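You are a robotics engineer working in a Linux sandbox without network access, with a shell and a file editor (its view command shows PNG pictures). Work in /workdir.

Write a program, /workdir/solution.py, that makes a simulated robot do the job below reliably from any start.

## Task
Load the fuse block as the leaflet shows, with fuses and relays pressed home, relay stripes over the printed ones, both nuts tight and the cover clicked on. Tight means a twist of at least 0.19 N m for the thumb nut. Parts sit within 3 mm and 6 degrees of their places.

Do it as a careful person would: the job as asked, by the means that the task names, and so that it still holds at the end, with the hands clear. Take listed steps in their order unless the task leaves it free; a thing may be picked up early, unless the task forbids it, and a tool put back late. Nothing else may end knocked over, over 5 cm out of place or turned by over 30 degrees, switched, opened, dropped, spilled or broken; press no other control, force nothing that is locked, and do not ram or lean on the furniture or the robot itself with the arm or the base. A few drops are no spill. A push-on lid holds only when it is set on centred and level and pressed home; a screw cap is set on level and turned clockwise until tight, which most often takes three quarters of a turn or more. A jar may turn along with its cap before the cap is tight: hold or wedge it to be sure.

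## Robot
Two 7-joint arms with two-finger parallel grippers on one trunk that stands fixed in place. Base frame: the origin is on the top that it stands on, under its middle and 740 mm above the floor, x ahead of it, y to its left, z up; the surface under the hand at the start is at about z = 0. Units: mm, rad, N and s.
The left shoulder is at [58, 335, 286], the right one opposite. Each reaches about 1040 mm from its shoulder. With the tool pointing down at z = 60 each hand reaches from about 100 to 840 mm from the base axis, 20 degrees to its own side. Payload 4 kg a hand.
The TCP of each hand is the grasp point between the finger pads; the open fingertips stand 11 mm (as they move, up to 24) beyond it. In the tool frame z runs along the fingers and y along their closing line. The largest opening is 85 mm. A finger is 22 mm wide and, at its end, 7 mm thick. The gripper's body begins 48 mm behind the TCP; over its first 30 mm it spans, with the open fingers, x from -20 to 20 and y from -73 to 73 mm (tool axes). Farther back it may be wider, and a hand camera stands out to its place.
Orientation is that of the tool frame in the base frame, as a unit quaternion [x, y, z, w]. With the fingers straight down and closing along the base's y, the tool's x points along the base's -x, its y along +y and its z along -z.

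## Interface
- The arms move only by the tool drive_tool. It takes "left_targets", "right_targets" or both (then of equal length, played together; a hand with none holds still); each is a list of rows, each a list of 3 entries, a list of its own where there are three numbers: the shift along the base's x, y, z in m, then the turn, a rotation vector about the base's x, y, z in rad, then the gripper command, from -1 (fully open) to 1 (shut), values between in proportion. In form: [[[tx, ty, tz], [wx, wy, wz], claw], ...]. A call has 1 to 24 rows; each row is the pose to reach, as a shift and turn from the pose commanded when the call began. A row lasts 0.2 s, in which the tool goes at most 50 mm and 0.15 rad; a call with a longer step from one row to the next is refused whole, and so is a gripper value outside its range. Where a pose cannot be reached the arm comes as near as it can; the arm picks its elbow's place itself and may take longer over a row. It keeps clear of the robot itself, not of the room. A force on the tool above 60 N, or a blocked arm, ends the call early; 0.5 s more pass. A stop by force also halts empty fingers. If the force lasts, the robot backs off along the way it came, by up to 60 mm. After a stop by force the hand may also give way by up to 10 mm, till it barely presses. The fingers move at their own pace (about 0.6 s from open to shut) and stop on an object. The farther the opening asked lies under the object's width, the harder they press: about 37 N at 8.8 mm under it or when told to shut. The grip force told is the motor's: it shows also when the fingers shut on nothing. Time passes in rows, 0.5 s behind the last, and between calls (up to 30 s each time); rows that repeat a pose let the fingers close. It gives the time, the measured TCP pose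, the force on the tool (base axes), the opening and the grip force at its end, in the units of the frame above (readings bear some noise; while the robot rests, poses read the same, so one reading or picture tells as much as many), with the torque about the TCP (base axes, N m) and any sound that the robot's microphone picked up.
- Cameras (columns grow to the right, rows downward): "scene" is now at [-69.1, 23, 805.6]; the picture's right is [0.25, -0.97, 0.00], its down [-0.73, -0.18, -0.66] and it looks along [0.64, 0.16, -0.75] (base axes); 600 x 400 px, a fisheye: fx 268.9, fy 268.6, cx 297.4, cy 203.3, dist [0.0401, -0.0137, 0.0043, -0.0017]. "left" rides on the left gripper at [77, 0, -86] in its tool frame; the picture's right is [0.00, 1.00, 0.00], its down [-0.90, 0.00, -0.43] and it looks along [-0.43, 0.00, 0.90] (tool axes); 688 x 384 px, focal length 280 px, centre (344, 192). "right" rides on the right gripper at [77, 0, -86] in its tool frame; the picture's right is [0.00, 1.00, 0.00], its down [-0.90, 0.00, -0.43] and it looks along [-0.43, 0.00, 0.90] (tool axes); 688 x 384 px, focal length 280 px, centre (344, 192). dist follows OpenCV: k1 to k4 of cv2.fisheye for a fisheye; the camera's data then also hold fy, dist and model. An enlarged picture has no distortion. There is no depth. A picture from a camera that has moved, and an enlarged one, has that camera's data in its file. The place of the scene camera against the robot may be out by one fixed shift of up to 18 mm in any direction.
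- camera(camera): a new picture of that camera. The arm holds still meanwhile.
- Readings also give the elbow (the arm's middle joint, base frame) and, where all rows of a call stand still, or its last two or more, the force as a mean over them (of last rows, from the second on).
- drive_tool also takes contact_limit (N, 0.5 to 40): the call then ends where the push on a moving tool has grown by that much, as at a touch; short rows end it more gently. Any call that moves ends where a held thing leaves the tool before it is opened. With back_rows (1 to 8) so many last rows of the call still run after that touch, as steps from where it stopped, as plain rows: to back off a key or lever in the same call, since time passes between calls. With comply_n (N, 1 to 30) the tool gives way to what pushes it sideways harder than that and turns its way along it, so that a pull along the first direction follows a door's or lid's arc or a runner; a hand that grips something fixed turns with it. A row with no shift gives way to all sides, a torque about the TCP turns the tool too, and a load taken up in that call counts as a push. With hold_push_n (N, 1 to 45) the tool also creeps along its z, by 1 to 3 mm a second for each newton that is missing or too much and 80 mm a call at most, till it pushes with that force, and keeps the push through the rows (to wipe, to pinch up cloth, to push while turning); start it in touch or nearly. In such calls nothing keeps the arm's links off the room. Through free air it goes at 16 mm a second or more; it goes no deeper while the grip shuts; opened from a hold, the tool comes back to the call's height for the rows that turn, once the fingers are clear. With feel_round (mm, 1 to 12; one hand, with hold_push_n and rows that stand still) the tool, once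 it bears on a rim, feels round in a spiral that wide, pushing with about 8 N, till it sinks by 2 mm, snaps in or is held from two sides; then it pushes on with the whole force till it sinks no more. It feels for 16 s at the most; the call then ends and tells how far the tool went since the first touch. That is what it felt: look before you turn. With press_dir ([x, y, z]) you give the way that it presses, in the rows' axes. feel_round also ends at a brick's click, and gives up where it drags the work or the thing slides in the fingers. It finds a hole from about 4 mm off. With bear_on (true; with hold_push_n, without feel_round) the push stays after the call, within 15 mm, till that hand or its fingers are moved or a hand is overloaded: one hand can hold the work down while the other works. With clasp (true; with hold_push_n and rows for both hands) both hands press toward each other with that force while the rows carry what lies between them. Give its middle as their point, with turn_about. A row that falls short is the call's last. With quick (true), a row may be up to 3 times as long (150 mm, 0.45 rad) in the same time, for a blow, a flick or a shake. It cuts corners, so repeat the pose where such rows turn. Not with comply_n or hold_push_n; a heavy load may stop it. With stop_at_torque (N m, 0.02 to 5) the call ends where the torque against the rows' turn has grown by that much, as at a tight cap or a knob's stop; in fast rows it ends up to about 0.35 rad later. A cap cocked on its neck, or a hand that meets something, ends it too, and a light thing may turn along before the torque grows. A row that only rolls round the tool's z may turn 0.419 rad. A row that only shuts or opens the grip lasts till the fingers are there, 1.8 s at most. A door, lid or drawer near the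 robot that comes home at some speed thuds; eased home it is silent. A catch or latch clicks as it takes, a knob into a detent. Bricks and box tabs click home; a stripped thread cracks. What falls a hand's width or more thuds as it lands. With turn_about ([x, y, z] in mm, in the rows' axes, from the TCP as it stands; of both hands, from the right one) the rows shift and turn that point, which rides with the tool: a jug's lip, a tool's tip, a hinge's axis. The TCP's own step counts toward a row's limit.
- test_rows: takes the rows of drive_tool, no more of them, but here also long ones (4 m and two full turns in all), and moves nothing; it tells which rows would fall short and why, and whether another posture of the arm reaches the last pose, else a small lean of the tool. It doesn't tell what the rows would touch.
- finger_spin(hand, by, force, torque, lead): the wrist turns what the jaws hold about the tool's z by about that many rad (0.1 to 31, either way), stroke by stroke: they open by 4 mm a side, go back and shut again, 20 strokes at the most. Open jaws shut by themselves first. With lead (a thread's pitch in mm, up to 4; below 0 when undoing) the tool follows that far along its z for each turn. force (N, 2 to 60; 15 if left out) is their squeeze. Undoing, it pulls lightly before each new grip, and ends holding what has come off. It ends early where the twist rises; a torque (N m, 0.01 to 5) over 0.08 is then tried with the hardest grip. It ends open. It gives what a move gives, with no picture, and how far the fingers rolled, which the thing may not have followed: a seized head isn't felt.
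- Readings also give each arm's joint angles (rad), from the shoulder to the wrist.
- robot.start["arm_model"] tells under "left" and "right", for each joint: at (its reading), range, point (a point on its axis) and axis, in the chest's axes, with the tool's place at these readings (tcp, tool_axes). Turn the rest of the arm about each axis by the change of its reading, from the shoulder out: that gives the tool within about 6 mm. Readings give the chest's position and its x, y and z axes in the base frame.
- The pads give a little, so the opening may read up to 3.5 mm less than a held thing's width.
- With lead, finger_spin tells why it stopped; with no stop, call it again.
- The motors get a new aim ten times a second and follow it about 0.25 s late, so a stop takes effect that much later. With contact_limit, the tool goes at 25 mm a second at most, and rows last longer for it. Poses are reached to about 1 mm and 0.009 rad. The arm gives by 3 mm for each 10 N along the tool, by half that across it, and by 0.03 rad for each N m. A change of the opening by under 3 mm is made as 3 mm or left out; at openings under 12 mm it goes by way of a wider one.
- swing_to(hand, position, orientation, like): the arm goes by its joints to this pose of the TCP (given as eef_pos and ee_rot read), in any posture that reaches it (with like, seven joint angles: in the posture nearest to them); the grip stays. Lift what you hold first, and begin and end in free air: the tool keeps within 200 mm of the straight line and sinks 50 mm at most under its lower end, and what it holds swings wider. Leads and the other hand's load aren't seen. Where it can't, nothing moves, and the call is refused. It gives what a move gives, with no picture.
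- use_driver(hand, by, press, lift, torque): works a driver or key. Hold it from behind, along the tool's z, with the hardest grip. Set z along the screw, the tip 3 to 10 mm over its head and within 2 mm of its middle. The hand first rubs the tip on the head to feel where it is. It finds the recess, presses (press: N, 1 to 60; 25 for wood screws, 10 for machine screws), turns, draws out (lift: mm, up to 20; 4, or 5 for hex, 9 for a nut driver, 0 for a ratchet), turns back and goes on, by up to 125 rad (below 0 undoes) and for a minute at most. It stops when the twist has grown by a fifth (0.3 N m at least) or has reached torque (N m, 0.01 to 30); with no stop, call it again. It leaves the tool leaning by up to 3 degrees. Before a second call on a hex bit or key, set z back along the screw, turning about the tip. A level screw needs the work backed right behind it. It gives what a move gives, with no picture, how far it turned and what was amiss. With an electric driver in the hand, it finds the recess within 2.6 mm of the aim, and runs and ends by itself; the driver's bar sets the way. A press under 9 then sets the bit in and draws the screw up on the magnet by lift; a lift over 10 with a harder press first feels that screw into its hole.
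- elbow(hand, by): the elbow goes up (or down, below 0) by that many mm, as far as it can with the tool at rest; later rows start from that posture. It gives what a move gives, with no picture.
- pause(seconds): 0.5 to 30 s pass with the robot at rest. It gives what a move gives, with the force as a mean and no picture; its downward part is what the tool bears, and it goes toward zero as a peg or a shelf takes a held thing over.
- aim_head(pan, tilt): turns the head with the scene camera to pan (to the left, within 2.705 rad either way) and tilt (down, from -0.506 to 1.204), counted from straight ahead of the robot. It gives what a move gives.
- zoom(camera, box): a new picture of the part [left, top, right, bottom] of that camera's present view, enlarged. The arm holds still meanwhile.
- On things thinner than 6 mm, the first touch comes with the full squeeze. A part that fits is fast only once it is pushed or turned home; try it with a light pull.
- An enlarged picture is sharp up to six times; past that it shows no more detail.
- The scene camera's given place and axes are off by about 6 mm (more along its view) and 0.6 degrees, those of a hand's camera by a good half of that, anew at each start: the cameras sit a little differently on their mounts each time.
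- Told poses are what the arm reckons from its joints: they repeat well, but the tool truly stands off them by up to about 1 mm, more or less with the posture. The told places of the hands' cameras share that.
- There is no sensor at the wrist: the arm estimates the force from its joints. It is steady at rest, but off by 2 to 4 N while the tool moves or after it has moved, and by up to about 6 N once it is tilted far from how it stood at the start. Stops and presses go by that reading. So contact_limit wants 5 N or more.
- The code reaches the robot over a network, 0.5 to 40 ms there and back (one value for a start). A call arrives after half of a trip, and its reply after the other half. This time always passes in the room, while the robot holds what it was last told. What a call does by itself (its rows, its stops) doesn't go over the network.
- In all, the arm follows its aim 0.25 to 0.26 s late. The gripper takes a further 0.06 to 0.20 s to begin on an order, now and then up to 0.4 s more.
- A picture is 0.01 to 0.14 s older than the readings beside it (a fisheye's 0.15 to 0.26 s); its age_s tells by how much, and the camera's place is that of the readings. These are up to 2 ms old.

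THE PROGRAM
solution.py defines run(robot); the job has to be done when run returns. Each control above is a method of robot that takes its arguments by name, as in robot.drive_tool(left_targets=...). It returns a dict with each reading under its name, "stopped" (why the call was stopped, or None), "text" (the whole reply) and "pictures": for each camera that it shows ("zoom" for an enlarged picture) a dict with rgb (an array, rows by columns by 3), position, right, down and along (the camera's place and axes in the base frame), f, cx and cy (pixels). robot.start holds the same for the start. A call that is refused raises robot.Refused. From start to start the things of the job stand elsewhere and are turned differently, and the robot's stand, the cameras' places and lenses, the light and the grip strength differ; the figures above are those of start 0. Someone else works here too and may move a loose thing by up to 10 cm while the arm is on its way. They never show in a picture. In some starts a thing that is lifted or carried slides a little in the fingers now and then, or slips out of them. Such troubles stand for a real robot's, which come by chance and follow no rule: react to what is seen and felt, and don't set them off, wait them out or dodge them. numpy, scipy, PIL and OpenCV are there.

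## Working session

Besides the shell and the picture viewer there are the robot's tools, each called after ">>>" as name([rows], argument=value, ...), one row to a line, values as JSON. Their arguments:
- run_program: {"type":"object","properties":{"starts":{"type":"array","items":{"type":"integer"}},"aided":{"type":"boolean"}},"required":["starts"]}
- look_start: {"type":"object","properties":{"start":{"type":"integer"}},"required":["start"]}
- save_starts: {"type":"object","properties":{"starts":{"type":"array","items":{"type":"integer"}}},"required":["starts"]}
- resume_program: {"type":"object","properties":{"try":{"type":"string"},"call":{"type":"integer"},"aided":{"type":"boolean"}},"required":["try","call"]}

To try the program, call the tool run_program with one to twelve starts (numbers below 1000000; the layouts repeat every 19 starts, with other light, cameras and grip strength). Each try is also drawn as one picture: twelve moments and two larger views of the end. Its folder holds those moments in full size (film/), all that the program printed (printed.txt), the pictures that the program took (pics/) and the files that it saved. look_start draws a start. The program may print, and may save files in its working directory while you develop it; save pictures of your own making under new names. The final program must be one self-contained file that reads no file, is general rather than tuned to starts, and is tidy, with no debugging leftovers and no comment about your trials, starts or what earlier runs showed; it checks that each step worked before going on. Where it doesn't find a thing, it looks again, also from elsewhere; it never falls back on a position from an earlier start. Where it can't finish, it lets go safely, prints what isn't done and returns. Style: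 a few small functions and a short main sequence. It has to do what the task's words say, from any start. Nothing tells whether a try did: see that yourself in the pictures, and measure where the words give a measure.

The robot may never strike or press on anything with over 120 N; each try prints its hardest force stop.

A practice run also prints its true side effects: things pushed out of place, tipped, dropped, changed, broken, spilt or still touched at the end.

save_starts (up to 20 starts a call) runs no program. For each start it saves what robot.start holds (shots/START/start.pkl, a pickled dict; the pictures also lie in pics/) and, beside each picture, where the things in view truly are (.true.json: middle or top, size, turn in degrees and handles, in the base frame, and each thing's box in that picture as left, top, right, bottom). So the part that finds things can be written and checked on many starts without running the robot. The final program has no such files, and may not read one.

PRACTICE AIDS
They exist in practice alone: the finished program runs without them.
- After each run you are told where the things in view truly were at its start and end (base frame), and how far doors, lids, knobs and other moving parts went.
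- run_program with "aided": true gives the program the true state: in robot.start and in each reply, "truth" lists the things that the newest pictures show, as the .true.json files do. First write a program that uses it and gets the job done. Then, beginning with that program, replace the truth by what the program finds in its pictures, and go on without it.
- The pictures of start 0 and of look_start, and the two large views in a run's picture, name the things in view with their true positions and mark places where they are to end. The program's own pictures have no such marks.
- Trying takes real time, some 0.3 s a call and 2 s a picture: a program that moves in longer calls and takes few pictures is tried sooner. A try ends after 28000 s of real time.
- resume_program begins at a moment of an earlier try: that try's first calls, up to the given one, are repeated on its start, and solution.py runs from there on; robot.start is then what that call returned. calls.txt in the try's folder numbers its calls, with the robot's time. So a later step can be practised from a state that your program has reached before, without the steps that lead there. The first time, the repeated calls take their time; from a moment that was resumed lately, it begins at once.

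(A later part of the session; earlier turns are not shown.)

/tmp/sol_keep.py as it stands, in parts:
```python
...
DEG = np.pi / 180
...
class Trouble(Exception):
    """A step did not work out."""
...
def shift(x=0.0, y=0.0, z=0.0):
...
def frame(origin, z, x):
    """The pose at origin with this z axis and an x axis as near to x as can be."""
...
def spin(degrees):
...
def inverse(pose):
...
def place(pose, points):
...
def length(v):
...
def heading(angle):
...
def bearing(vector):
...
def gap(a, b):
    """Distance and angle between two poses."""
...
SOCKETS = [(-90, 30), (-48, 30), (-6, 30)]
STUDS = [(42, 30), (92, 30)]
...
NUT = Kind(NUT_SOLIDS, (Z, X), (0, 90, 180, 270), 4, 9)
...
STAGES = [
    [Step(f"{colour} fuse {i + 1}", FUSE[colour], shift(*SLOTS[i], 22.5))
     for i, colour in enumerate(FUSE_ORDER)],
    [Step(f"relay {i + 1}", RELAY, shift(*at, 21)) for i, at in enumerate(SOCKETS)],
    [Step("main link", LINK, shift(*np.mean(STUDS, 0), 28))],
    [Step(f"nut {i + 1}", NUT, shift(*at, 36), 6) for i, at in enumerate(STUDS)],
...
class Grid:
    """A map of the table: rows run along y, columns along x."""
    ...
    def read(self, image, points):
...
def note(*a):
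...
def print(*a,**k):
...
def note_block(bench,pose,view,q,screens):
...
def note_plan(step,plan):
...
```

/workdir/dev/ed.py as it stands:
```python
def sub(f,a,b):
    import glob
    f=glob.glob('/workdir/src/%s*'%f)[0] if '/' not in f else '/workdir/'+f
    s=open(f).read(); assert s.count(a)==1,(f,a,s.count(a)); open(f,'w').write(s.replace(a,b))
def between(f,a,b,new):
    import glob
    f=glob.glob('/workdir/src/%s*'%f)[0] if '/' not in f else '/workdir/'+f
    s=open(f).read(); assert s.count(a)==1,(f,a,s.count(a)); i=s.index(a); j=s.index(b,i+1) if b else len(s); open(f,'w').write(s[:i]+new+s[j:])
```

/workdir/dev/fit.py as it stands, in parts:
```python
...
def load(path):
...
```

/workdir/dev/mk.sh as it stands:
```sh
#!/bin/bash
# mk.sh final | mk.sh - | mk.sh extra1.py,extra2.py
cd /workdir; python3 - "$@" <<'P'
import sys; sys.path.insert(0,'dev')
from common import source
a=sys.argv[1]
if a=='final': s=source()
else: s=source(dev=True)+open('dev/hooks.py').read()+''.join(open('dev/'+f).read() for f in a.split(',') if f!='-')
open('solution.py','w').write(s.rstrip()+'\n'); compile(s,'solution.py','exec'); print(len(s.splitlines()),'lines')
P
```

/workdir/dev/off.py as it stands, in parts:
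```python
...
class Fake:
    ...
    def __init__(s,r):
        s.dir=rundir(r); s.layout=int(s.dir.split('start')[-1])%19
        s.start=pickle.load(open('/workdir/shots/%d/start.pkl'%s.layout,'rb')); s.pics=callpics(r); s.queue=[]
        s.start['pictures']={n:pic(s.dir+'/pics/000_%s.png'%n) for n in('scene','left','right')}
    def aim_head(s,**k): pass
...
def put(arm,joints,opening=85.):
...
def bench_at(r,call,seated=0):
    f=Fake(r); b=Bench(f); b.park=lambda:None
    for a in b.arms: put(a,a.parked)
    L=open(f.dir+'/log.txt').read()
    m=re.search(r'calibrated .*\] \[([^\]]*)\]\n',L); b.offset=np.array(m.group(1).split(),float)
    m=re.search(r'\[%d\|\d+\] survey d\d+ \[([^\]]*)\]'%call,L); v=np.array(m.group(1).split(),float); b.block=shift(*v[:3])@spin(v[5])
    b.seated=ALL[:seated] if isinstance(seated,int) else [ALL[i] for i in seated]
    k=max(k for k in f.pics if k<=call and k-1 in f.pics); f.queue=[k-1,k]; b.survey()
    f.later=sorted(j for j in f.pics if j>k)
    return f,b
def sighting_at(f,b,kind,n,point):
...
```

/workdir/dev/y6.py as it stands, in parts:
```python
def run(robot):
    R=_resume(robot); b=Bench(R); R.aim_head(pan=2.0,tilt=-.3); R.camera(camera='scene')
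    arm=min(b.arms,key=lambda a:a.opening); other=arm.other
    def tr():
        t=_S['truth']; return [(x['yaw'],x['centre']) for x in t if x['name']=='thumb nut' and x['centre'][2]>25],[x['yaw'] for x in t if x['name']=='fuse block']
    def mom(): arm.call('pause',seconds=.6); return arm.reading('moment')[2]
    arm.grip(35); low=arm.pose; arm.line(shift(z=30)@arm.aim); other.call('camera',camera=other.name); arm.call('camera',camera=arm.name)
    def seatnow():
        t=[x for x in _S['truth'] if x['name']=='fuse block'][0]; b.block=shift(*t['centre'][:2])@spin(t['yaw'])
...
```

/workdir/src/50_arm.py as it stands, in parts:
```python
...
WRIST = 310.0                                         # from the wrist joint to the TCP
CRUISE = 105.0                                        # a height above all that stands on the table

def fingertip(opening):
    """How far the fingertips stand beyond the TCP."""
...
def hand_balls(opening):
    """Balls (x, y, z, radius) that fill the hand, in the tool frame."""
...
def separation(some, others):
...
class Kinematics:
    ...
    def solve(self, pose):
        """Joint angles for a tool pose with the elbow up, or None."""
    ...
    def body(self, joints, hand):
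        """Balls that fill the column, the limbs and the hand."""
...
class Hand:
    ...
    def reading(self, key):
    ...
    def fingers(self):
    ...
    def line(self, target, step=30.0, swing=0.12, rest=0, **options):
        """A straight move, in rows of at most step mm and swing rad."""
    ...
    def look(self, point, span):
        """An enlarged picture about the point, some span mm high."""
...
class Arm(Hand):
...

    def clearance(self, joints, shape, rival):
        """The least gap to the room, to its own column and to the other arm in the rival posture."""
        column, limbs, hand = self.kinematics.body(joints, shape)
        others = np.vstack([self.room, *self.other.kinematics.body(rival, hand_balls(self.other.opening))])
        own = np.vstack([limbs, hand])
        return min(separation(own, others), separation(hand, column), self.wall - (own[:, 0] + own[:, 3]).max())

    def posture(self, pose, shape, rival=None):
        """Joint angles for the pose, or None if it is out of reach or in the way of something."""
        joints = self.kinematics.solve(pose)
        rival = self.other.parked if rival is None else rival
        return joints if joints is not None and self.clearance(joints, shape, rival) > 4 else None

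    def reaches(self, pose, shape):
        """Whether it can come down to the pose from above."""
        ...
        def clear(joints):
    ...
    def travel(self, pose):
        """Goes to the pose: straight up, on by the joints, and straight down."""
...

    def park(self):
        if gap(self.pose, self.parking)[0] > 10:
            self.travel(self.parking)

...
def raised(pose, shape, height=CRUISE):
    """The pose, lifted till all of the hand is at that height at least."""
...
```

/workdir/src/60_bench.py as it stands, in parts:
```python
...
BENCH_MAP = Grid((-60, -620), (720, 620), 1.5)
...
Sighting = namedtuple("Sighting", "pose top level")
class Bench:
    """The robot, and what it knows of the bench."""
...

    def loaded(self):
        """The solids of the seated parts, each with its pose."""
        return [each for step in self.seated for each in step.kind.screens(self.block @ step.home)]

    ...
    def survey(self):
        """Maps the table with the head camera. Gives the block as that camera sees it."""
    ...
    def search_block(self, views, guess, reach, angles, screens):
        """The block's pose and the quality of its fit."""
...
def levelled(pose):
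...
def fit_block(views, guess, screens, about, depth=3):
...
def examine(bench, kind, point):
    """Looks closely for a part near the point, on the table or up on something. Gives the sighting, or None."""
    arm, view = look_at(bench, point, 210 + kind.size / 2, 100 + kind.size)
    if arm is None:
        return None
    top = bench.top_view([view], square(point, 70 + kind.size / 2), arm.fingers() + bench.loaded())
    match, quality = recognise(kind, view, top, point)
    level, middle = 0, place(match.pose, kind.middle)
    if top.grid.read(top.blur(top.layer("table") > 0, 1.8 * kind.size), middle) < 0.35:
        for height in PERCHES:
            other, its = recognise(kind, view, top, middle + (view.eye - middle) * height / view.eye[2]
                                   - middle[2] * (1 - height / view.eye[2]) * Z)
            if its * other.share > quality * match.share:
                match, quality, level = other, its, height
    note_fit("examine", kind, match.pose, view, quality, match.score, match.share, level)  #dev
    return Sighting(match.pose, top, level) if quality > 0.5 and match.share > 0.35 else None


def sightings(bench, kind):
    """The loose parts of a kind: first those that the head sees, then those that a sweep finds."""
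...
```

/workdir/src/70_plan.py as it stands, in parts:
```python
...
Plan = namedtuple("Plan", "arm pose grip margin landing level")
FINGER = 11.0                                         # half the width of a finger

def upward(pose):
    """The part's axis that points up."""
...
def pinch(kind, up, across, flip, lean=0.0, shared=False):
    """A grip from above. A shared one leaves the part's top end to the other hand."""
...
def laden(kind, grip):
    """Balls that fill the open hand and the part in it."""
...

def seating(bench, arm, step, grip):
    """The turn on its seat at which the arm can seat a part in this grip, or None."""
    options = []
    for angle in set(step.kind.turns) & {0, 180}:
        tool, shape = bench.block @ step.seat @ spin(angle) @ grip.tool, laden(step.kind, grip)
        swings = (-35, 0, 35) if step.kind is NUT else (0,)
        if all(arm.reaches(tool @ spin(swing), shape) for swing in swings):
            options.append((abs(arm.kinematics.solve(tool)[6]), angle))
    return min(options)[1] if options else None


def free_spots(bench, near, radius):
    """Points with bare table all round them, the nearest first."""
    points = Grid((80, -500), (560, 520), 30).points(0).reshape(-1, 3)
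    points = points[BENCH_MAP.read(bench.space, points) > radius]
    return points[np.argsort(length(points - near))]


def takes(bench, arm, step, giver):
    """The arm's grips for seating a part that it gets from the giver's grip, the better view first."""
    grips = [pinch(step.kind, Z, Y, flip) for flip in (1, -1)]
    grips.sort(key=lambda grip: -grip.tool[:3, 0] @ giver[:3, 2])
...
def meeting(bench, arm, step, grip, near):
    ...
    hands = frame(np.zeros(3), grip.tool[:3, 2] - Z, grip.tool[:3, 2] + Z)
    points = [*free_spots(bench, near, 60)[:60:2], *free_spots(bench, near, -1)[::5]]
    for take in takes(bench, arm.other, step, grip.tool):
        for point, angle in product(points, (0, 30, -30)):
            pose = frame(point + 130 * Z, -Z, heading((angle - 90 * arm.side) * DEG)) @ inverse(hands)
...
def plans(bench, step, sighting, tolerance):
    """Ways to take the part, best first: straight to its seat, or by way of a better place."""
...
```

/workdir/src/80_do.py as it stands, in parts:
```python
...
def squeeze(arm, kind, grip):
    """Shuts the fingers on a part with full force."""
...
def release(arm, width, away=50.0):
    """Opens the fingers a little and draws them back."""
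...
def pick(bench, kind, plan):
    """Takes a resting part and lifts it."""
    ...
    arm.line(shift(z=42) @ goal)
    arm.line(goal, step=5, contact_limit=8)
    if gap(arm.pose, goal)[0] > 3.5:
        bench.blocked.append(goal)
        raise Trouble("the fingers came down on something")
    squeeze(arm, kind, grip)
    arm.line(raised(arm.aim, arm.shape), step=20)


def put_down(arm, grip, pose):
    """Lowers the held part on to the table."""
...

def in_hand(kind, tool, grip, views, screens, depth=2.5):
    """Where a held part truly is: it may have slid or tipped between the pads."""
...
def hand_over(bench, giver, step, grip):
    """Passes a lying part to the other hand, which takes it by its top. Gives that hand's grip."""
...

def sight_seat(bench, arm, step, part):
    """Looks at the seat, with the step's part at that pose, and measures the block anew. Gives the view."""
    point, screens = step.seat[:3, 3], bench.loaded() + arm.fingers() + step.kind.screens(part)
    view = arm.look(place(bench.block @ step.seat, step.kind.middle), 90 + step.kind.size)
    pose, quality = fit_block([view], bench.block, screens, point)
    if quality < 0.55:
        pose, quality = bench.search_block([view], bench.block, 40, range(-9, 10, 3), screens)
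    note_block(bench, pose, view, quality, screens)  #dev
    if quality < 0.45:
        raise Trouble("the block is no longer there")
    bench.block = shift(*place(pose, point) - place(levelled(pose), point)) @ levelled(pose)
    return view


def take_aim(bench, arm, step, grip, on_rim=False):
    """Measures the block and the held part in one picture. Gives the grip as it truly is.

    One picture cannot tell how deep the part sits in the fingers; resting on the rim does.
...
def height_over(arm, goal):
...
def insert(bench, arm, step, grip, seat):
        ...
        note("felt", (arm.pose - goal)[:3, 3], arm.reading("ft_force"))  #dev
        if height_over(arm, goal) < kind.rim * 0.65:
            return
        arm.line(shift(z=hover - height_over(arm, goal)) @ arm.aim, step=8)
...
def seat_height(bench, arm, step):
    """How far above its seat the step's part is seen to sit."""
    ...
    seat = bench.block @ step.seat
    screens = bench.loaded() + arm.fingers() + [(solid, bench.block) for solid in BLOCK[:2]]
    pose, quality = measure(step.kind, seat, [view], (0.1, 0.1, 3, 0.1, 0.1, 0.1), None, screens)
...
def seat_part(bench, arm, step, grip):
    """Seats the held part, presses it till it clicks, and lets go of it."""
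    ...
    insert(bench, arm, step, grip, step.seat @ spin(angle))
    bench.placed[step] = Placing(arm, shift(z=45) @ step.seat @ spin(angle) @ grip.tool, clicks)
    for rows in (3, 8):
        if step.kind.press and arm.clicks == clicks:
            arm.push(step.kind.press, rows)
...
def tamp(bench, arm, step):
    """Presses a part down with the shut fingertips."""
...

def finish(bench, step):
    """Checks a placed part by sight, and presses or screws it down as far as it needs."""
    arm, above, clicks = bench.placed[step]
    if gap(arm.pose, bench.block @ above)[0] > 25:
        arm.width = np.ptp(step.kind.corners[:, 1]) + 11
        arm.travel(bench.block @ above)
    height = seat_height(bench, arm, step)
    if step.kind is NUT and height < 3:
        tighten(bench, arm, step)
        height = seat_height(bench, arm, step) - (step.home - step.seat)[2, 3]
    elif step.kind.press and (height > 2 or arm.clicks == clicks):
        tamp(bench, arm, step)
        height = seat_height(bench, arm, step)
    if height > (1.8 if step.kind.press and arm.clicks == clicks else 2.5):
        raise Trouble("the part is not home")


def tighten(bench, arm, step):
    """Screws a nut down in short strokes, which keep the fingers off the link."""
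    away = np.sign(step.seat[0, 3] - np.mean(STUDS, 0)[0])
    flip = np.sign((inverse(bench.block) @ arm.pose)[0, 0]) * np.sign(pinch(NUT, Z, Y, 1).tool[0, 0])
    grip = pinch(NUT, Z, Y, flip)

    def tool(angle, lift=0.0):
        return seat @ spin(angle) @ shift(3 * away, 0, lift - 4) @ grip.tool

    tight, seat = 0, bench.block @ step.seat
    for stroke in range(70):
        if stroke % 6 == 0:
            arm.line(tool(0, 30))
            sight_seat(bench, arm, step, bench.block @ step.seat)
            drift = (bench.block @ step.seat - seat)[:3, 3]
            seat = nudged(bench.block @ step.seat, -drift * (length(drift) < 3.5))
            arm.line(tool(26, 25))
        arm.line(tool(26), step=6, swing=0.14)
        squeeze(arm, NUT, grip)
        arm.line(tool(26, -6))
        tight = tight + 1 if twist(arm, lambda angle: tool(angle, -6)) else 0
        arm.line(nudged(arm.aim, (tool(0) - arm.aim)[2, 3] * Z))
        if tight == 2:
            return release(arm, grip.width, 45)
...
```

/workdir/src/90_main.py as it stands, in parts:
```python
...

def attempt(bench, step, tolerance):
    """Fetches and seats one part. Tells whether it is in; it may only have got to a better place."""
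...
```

View /workdir/start0/pics/000_scene.png

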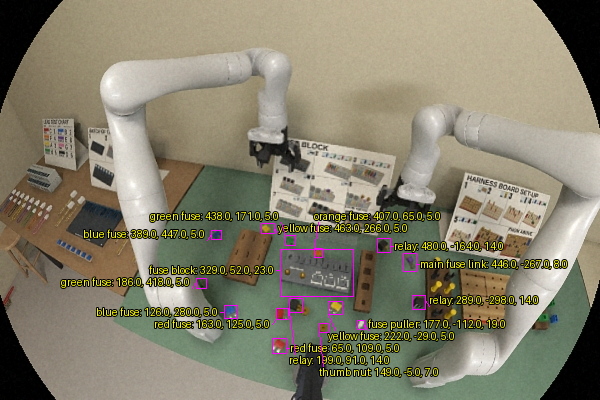

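```bash
cd /workdir; cp -r src dev/src_before_ctx; cat > /tmp/e.py <<'P'
from ed import *
# clearance
between('50','    def clearance(self','    def posture(','''    def clearance(self, joints, shape, rival):
        """The least gap to the room, to its own column and to the other arm in the rival posture."""
        column, limbs, hand = self.kinematics.body(joints, shape)
        *its_arm, its_hand = self.other.kinematics.body(rival, hand_balls(self.other.opening))
        own = np.vstack([limbs, hand])
        return min(separation(own, self.room), separation(hand, np.vstack([column, its_hand])),
                   separation(own, np.vstack(its_arm)) - ARM_GAP, separation(limbs, its_hand) - ARM_GAP,
                   self.wall - (own[:, 0] + own[:, 3]).max())

''')
sub('50','''CRUISE = 105.0 ''','''ARM_GAP = 24.0                                        # what the robot keeps free round an arm
CRUISE = 105.0 ''')
# loaded
between('60','    def loaded(self','    def park(','''    def loaded(self, but=None):
        """The solids of the parts on the block, each with its pose."""
        return [each for step in self.placed if step is not but for each in step.kind.screens(self.block @ step.home)]

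''')
sub('60','''    return Sighting(match.pose, top, level) if quality > 0.5 and match.share > 0.35 else None''',
'''    return Sighting(match.pose, top, level) if quality > (0.65 if level else 0.5) and match.share > 0.35 else None''')
# plan
between('70','def seating(','def free_spots','''def seating(bench, arm, step, grip):
    """The turn on its seat at which the arm can seat a part in this grip, or None."""
    tools = {angle: bench.block @ step.seat @ spin(angle) @ grip.tool for angle in step.kind.turns if angle % 180 == 0}
    options = [angle for angle, tool in tools.items() if arm.reaches(tool, laden(step.kind, grip))]
    return min(options, key=lambda angle: abs(arm.kinematics.solve(tools[angle])[6]), default=None)


''')
between('70','def free_spots(','def takes(','''def free_spots(bench, near, radius):
    """Points on the table: first the near ones with so much bare table all round, then tighter ones."""
    points = Grid((80, -500), (560, 520), 30).points(0).reshape(-1, 3)
    lack = np.maximum(radius - BENCH_MAP.read(bench.space, points), 0)
    return points[np.argsort(length(points - near) + 30 * lack)]


''')
sub('70','''    points = [*free_spots(bench, near, 60)[:60:2], *free_spots(bench, near, -1)[::5]]
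''','''    points = free_spots(bench, near, 60)
''')
sub('70','product(points, (0, 30, -30))','product([*points[:60:2], *points[60::5]], (0, 30, -30))')
open('/workdir/src/70_plan.py','a').write('''def choose(bench, step):
    """A plan for fetching the step's part: with the fingers well clear of other things, if it can be."""
    loose = sum(each.kind is step.kind and each not in bench.placed for stage in STAGES for each in stage)
    seen = []
    for sighting in islice(sightings(bench, step.kind), loose):
        seen.append(sighting)
        for plan in plans(bench, step, sighting, 15):
            return plan
    for tolerance, sighting in product((50, 120, 300), seen):
        for plan in plans(bench, step, sighting, tolerance):
            return plan
    bench.blocked.clear()
    raise Trouble("the part cannot be taken" if seen else "the part is not in sight")


def on_nut(step, flip, angle=0.0, lift=0.0):
    """The tool's pose for turning a nut, in the block's frame. It is set off a little from the link's body."""
    away = np.sign(step.seat[0, 3] - np.mean(STUDS, 0)[0])
    return step.seat @ spin(angle) @ shift(3 * away, 0, lift - 4) @ pinch(NUT, Z, Y, flip).tool


def teamwork(bench, step):
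    """The arm that is to turn a nut, its flip, and the pose in which the other hand holds the block down."""
    for arm, flip in product(sorted(bench.arms, key=lambda arm: -arm.side * bench.block[1, 0]), (-1, 1)):
        strokes = [arm.posture(bench.block @ on_nut(step, flip, angle, lift), hand_balls(36))
                   for angle, lift in ((-STROKE - 5, 0), (0, 0), (STROKE + 5, 0), (0, 70))]
        if any(joints is None for joints in strokes) or np.ptp(strokes, axis=0).max() > 1.5:
            continue
        for lean, azimuth, roll in product((30, 45, 15), (180, 140, 220), (0, 180, 90, 270)):
            z = -heading(azimuth * DEG) * np.sin(lean * DEG) - Z * np.cos(lean * DEG)
            hold = bench.block @ frame((*SOCKETS[0], 60) - z * fingertip(0), z, X) @ spin(roll)
            if all(arm.other.posture(pose, hand_balls(0) + (0, 0, 0, 10), joints) is not None
                   for joints in strokes for pose in (shift(z=-10) @ hold, shift(z=50) @ hold)):
                return arm, flip, hold
    raise Trouble("the nut is out of reach")


''')
sub('70','''FINGER = 11.0 ''','''STROKE = 26.0                                         # degrees either way that keep the fingers off the link
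FINGER = 11.0 ''')
# do
sub('80','''    arm.line(goal, step=5, contact_limit=8)
    if gap(arm.pose, goal)[0] > 3.5:
        bench.blocked.append(goal)
        raise Trouble("the fingers came down on something")
    squeeze(arm, kind, grip)
''','''    bench.blocked.append(goal)
    arm.line(goal, step=5, contact_limit=8)
    if gap(arm.pose, goal)[0] > 3.5:
        raise Trouble("the fingers came down on something")
    squeeze(arm, kind, grip)
    bench.blocked.pop()
''')
between('80','def put_down(','def in_hand(','''def put_down(arm, tool):
    """Lowers the held part on to the table."""
    arm.travel(shift(z=20) @ tool)
    arm.line(shift(z=-1) @ tool, step=2, contact_limit=6)
    arm.grip(arm.opening + 12)
    arm.load = arm.load[:0]
    arm.line(shift(z=50) @ arm.aim)


''')
between('80','def sight_seat(','def take_aim(','''def sight_seat(bench, arm, step, part):
    """Looks at the seat, with the step's part at that pose, and measures the block anew. Gives the view."""
    point = step.seat[:3, 3]
    screens = bench.loaded(step) + arm.fingers() + arm.other.fingers() + step.kind.screens(part)
    view = arm.look(place(bench.block @ step.seat, step.kind.middle), 90 + step.kind.size)
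    fits = [fit_block([view], bench.block, screens, point)]
    if fits[0][1] < 0.75:
        fits.append(bench.search_block([view], bench.block, 40, range(-9, 10, 3), screens))
    pose, quality = max(fits, key=lambda each: each[1])
    note_block(bench, pose, view, quality, screens)  #dev
    if quality < 0.45:
        raise Trouble("the block is no longer there")
    bench.block = shift(*place(pose, point) - place(levelled(pose), point)) @ levelled(pose)
    return view


''')
sub('80','''        if height_over(arm, goal) < kind.rim * 0.65:
''','''        if height_over(arm, goal) < kind.rim * 0.55 and length((arm.pose - goal)[:2, 3]) < 5:
''')
sub('80','screens = bench.loaded() + arm.fingers() + [(solid','screens = bench.loaded(step) + arm.fingers() + [(solid')
between('80','def finish(',None,'''def finish(bench, step):
    """Checks a placed part by sight, and presses or screws it down as far as it needs."""
    arm, above, clicks = bench.placed[step]
    if gap(arm.pose, bench.block @ above)[0] > 25:
        arm.width = np.ptp(step.kind.corners[:, 1]) + 11
        arm.travel(bench.block @ above)
    height = seat_height(bench, arm, step)
    if step.kind is NUT and height < 3:
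        return tighten(bench, step)
    if step.kind.press and (height > 2 or arm.clicks == clicks):
        tamp(bench, arm, step)
        height = seat_height(bench, arm, step)
    if height > (1.8 if step.kind.press and arm.clicks == clicks else 2.5):
        raise Trouble("the part is not home")


def stroke(arm, block, step, flip):
    """Turns a nut by one stroke while pushing on it. Tells whether the pads slid on it."""
    arm.line(block @ on_nut(step, flip, STROKE), step=6, swing=0.14)
    squeeze(arm, NUT, pinch(NUT, Z, Y, flip))
    arm.line(block @ on_nut(step, flip, STROKE, -6))
    before = arm.pose
    push = arm.reading("ft_force")[2]  #dev
    arm.line(block @ on_nut(step, flip, -STROKE, -6), swing=0.07, rest=1, contact_limit=None)
    sunk = -height_over(arm, before)
    note("stroke", sunk, height_over(arm, arm.aim), push, arm.reading("ft_force"), arm.reading("moment")[2], arm.other.reading("ft_force"))  #dev
    arm.grip(35)
    arm.load = arm.load[:0]
    return sunk > 1.5


def tighten(bench, step):
    """Screws a nut down while the other hand holds the block.

    The pads slide on the nut only at a twist well over the one asked for, and as they slide the
    hand's push makes it sink. The nut is tight when they do so time after time and it is seen to be down.
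    """
    arm, flip, hold = teamwork(bench, step)
    arm.other.park()
    arm.width, arm.other.width = 35, 0
    arm.travel(bench.block @ on_nut(step, flip, 0, 45))
    arm.other.travel(hold)
    arm.other.push(25, 8, press_dir=[0, 0, -1], bear_on=True)
    note("holder", arm.other.name, flip, arm.other.pose[:3, 3] - hold[:3, 3], arm.other.reading("ft_force"))  #dev
    block, slid = shift(), 0
    for _ in range(16):
        arm.line(bench.block @ on_nut(step, flip, 0, 40))
        height = seat_height(bench, arm, step)
        if slid >= 3 and height < -4.5:
            arm.other.line(shift(z=40) @ arm.other.aim)
            return
        block = bench.block if gap(block @ step.seat, bench.block @ step.seat)[0] > 3.5 else block
        arm.line(block @ on_nut(step, flip, STROKE, 25))
        for _ in range(6):
            slid = slid + 1 if stroke(arm, block, step, flip) else 0
        arm.line(shift(z=25) @ arm.aim)
    raise Trouble("the nut does not come tight")


''')
sub('80','swing=0.07, rest=1, contact_limit=None)','swing=0.07, rest=1)')
between('90','def attempt(','def run(','''def attempt(bench, step):
    """Fetches and seats one part. Tells whether it is in; it may only have got to a better place."""
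    bench.survey()
    if step not in bench.placed:
        plan = choose(bench, step)
        note_plan(step, plan)  #dev
        arm, grip = plan.arm, plan.grip
        pick(bench, step.kind, plan)
        if plan.landing is not None:
            put_down(arm, plan.landing @ grip.tool)
            return False
        if upward(plan.pose)[2] < 1:
            arm, grip = arm.other, hand_over(bench, arm, step, grip)
        seat_part(bench, arm, step, grip)
    finish(bench, step)
    return True


def lay_down(bench, arm):
    """Lays what the hand holds on bare table."""
    shape, room = arm.shape, max(50, length(arm.load[:, :2]).max() + 10)
    for point, angle in product(free_spots(bench, arm.aim[:3, 3], room), range(0, 360, 45)):
        tool = raised(frame(point - 50 * Z, -Z, heading(angle * DEG)), shape, 0)
        if arm.reaches(tool, shape):
            return put_down(arm, tool)


def let_go(bench):
    """Frees the hands, an empty one first, and parks them."""
    for arm in sorted(bench.arms, key=lambda arm: len(arm.load)):
        with suppress(Trouble):
            if len(arm.load) and arm.opening > arm.width + 5:
                lay_down(bench, arm)
            elif gap(arm.pose, arm.parking)[0] > 10:
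                release(arm, arm.opening, 40)
            arm.park()


def complete(bench, stage):
    """Does the steps of a stage in turn, and comes back to those that fail. Tells whether all are done."""
    for step, _ in product(stage * 2, range(6)):
        try:
            if step not in bench.seated and attempt(bench, step):
                bench.seated.append(step)
        except Trouble as trouble:
            print(f"{step.name}: {trouble}")
            let_go(bench)
    return all(step in bench.seated for step in stage)


''')
P
PYTHONPATH=dev python3 /tmp/e.py && dev/mk.sh -; tail -c 600 src/70_plan.py; python3 - <<'P'
import pickle,numpy as np
s=pickle.load(open('/workdir/shots/0/start.pkl','rb')); print(np.round(s['arm_model']['left']['range'],2))
P
```

```text
1626 lines
kes, axis=0).max() > 1.5:
            continue
        for lean, azimuth, roll in product((30, 45, 15), (180, 140, 220), (0, 180, 90, 270)):
            z = -heading(azimuth * DEG) * np.sin(lean * DEG) - Z * np.cos(lean * DEG)
            hold = bench.block @ frame((*SOCKETS[0], 60) - z * fingertip(0), z, X) @ spin(roll)
            if all(arm.other.posture(pose, hand_balls(0) + (0, 0, 0, 10), joints) is not None
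                   for joints in strokes for pose in (shift(z=-10) @ hold, shift(z=50) @ hold)):
                return arm, flip, hold
    raise Trouble("the nut is out of reach")


[[-3.05  3.05]
 [-2.2   2.2 ]
 [-3.05  3.05]
 [ 0.03  2.53]
 [-3.05  3.05]
 [-2.04  2.04]
 [-3.05  3.05]]
```

```bash
cd /workdir; cat > /tmp/e.py <<'P'
from ed import *
sub('80','''    squeeze(arm, NUT, pinch(NUT, Z, Y, flip))
''','''    if arm.grip(14) < 21:
        raise Trouble("the fingers missed the nut")
''')
sub('80','''    arm.grip(35)
    arm.load = arm.load[:0]
''','''    arm.grip(35)
''')
sub('80','''@ grip.tool, clicks)
    for rows''','''@ grip.tool, clicks)
    arm.load = arm.load[:0]
    for rows''')
sub('dev/off.py','''    k=max(k for k''','''    b.find_furniture_later=b.seated
    k=max(k for k''')
sub('dev/off.py','''f.queue=[k-1,k]; b.survey()
''','''f.queue=[k-1,k]; b.survey()
    b.placed={s:None for s in b.seated}; f.queue=[k-1,k]; b.survey()
''')
P
PYTHONPATH=dev python3 /tmp/e.py && dev/mk.sh -; cat > dev/t17.py <<'P'
from off import *
import json
class F2:
    class Refused(Exception): pass
    def __init__(s,l): s.start=pickle.load(open('/workdir/shots/%d/start.pkl'%l,'rb'))
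    def aim_head(s,**k): pass
    def camera(s,**k): return {'pictures':{'scene':s.start['pictures']['scene']}}
for l in range(19):
    f=F2(l); b=Bench(f)
    for a in b.arms: put(a,a.parked)
    t=[x for fn in glob.glob('/workdir/shots/%d/pics/*.true.json'%l)+glob.glob('/workdir/shots/%d/*.true.json'%l) for x in (lambda d:d if isinstance(d,list) else d.get('things',[]))(json.load(open(fn))) if x['name']=='fuse block']
    if not t: print(l,'no truth'); continue
    t=t[0]; out=[]
    for dyaw in (0,-10,10):
      b.block=shift(*t['centre'][:2])@spin(t['yaw']+dyaw)
      for st in STAGES[3]:
        t0=time.time()
        try:
            arm,flip,hold=teamwork(b,st); z=(inverse(b.block)@hold)[:3,2]
            out.append('%s%+d/%d/%d'%(arm.name[0],flip,round(np.degrees(np.arccos(-z[2]))),round(np.degrees(bearing(z)))))
        except Trouble: out.append('NONE')
    print(l,t['centre'][:2],t['yaw'],*out,round(time.time()-t0,2))
P
cd dev; python3 t17.py
```

```text
1627 lines
0 [329.0, 52.0] 91.0 l-1/30/0 l-1/30/0 l-1/30/40 l-1/30/40 l-1/30/0 l-1/30/0 0.02
1 [323.0, -55.0] -88.0 r-1/30/0 r-1/30/0 r-1/30/0 r-1/30/0 r-1/30/0 r-1/30/0 0.02
2 [330.0, 20.0] -90.0 r-1/30/0 r-1/30/0 r-1/30/0 r-1/30/0 r-1/30/0 r-1/30/0 0.02
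3 [250.0, -9.0] 88.0 l-1/30/40 l-1/30/40 l+1/15/40 l-1/15/40 l-1/30/40 l-1/30/40 0.03
4 [306.0, -58.0] -88.0 r-1/30/0 r-1/30/0 r-1/30/0 r-1/30/0 r-1/30/0 r-1/30/0 0.02
5 [337.0, -53.0] 90.0 l-1/30/40 l-1/30/40 l-1/30/40 l-1/30/40 l-1/30/0 l-1/30/0 0.02
6 [339.0, 10.0] -94.0 r-1/30/0 r-1/30/0 r-1/30/0 r-1/30/0 r-1/30/0 r-1/30/0 0.02
7 [333.0, -46.0] -91.0 r-1/30/0 r-1/30/0 r-1/30/0 r-1/30/0 r-1/30/0 r-1/30/0 0.02
8 [277.0, 38.0] -94.0 r-1/30/0 r-1/30/0 r-1/30/0 r-1/30/0 r-1/30/-40 r-1/30/-40 0.02
9 [378.0, -208.0] 89.0 l-1/30/0 l-1/30/0 l-1/30/0 l-1/30/0 l-1/30/0 l-1/30/0 0.02
10 [330.0, 120.0] -90.0 r-1/30/0 r-1/30/0 r-1/30/0 r-1/30/0 r-1/30/0 r-1/30/0 0.02
11 [346.0, -49.0] -90.0 r-1/30/0 r-1/30/0 r-1/30/0 r-1/30/0 r-1/30/0 r-1/30/0 0.02
12 [320.0, 46.0] -86.0 r-1/30/0 r-1/30/0 r-1/30/0 r-1/30/0 r-1/30/-40 r-1/30/-40 0.02
13 [291.0, -4.0] -88.0 r-1/30/0 r-1/30/0 r-1/30/0 r-1/30/0 r-1/30/-40 r-1/30/-40 0.02
14 [338.0, 3.0] -91.0 r-1/30/0 r-1/30/0 r-1/30/0 r-1/30/0 r-1/30/0 r-1/30/0 0.02
15 [198.0, 11.0] -90.0 r-1/30/-40 r-1/30/-40 r-1/30/-40 r-1/30/-40 r-1/45/-40 r-1/45/-40 0.02
16 [345.0, 6.0] -92.0 r-1/30/0 r-1/30/0 r-1/30/0 r-1/30/0 r-1/30/0 r-1/30/0 0.02
17 [323.0, 141.0] -91.0 r-1/30/0 r-1/30/0 r-1/30/0 r-1/30/0 r-1/30/0 r-1/30/0 0.02
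18 [295.0, -49.0] -92.0 r-1/30/0 r-1/30/0 r-1/30/0 r-1/30/0 r-1/30/0 r-1/30/0 0.02
```

```bash
cd /workdir; cat > /tmp/e.py <<'P'
from ed import *
sub('70','product((30, 45, 15), (180, 140, 220)','product((30, 15), (180, 140, 220)')
sub('90','''    return all(step in bench.seated for step in stage)
''','''    return True  #dev
    return all(step in bench.seated for step in stage)
''')
sub('90','''    for step, _ in product(stage * 2, range(6)):
''','''    for step, _ in product(stage * 2, range(6)):
        if _ > 3: continue  #dev
''')
P
PYTHONPATH=dev python3 /tmp/e.py && (cd dev; python3 t17.py | grep -c NONE); dev/mk.sh -; nproc
```

```text
0
1629 lines
2
```

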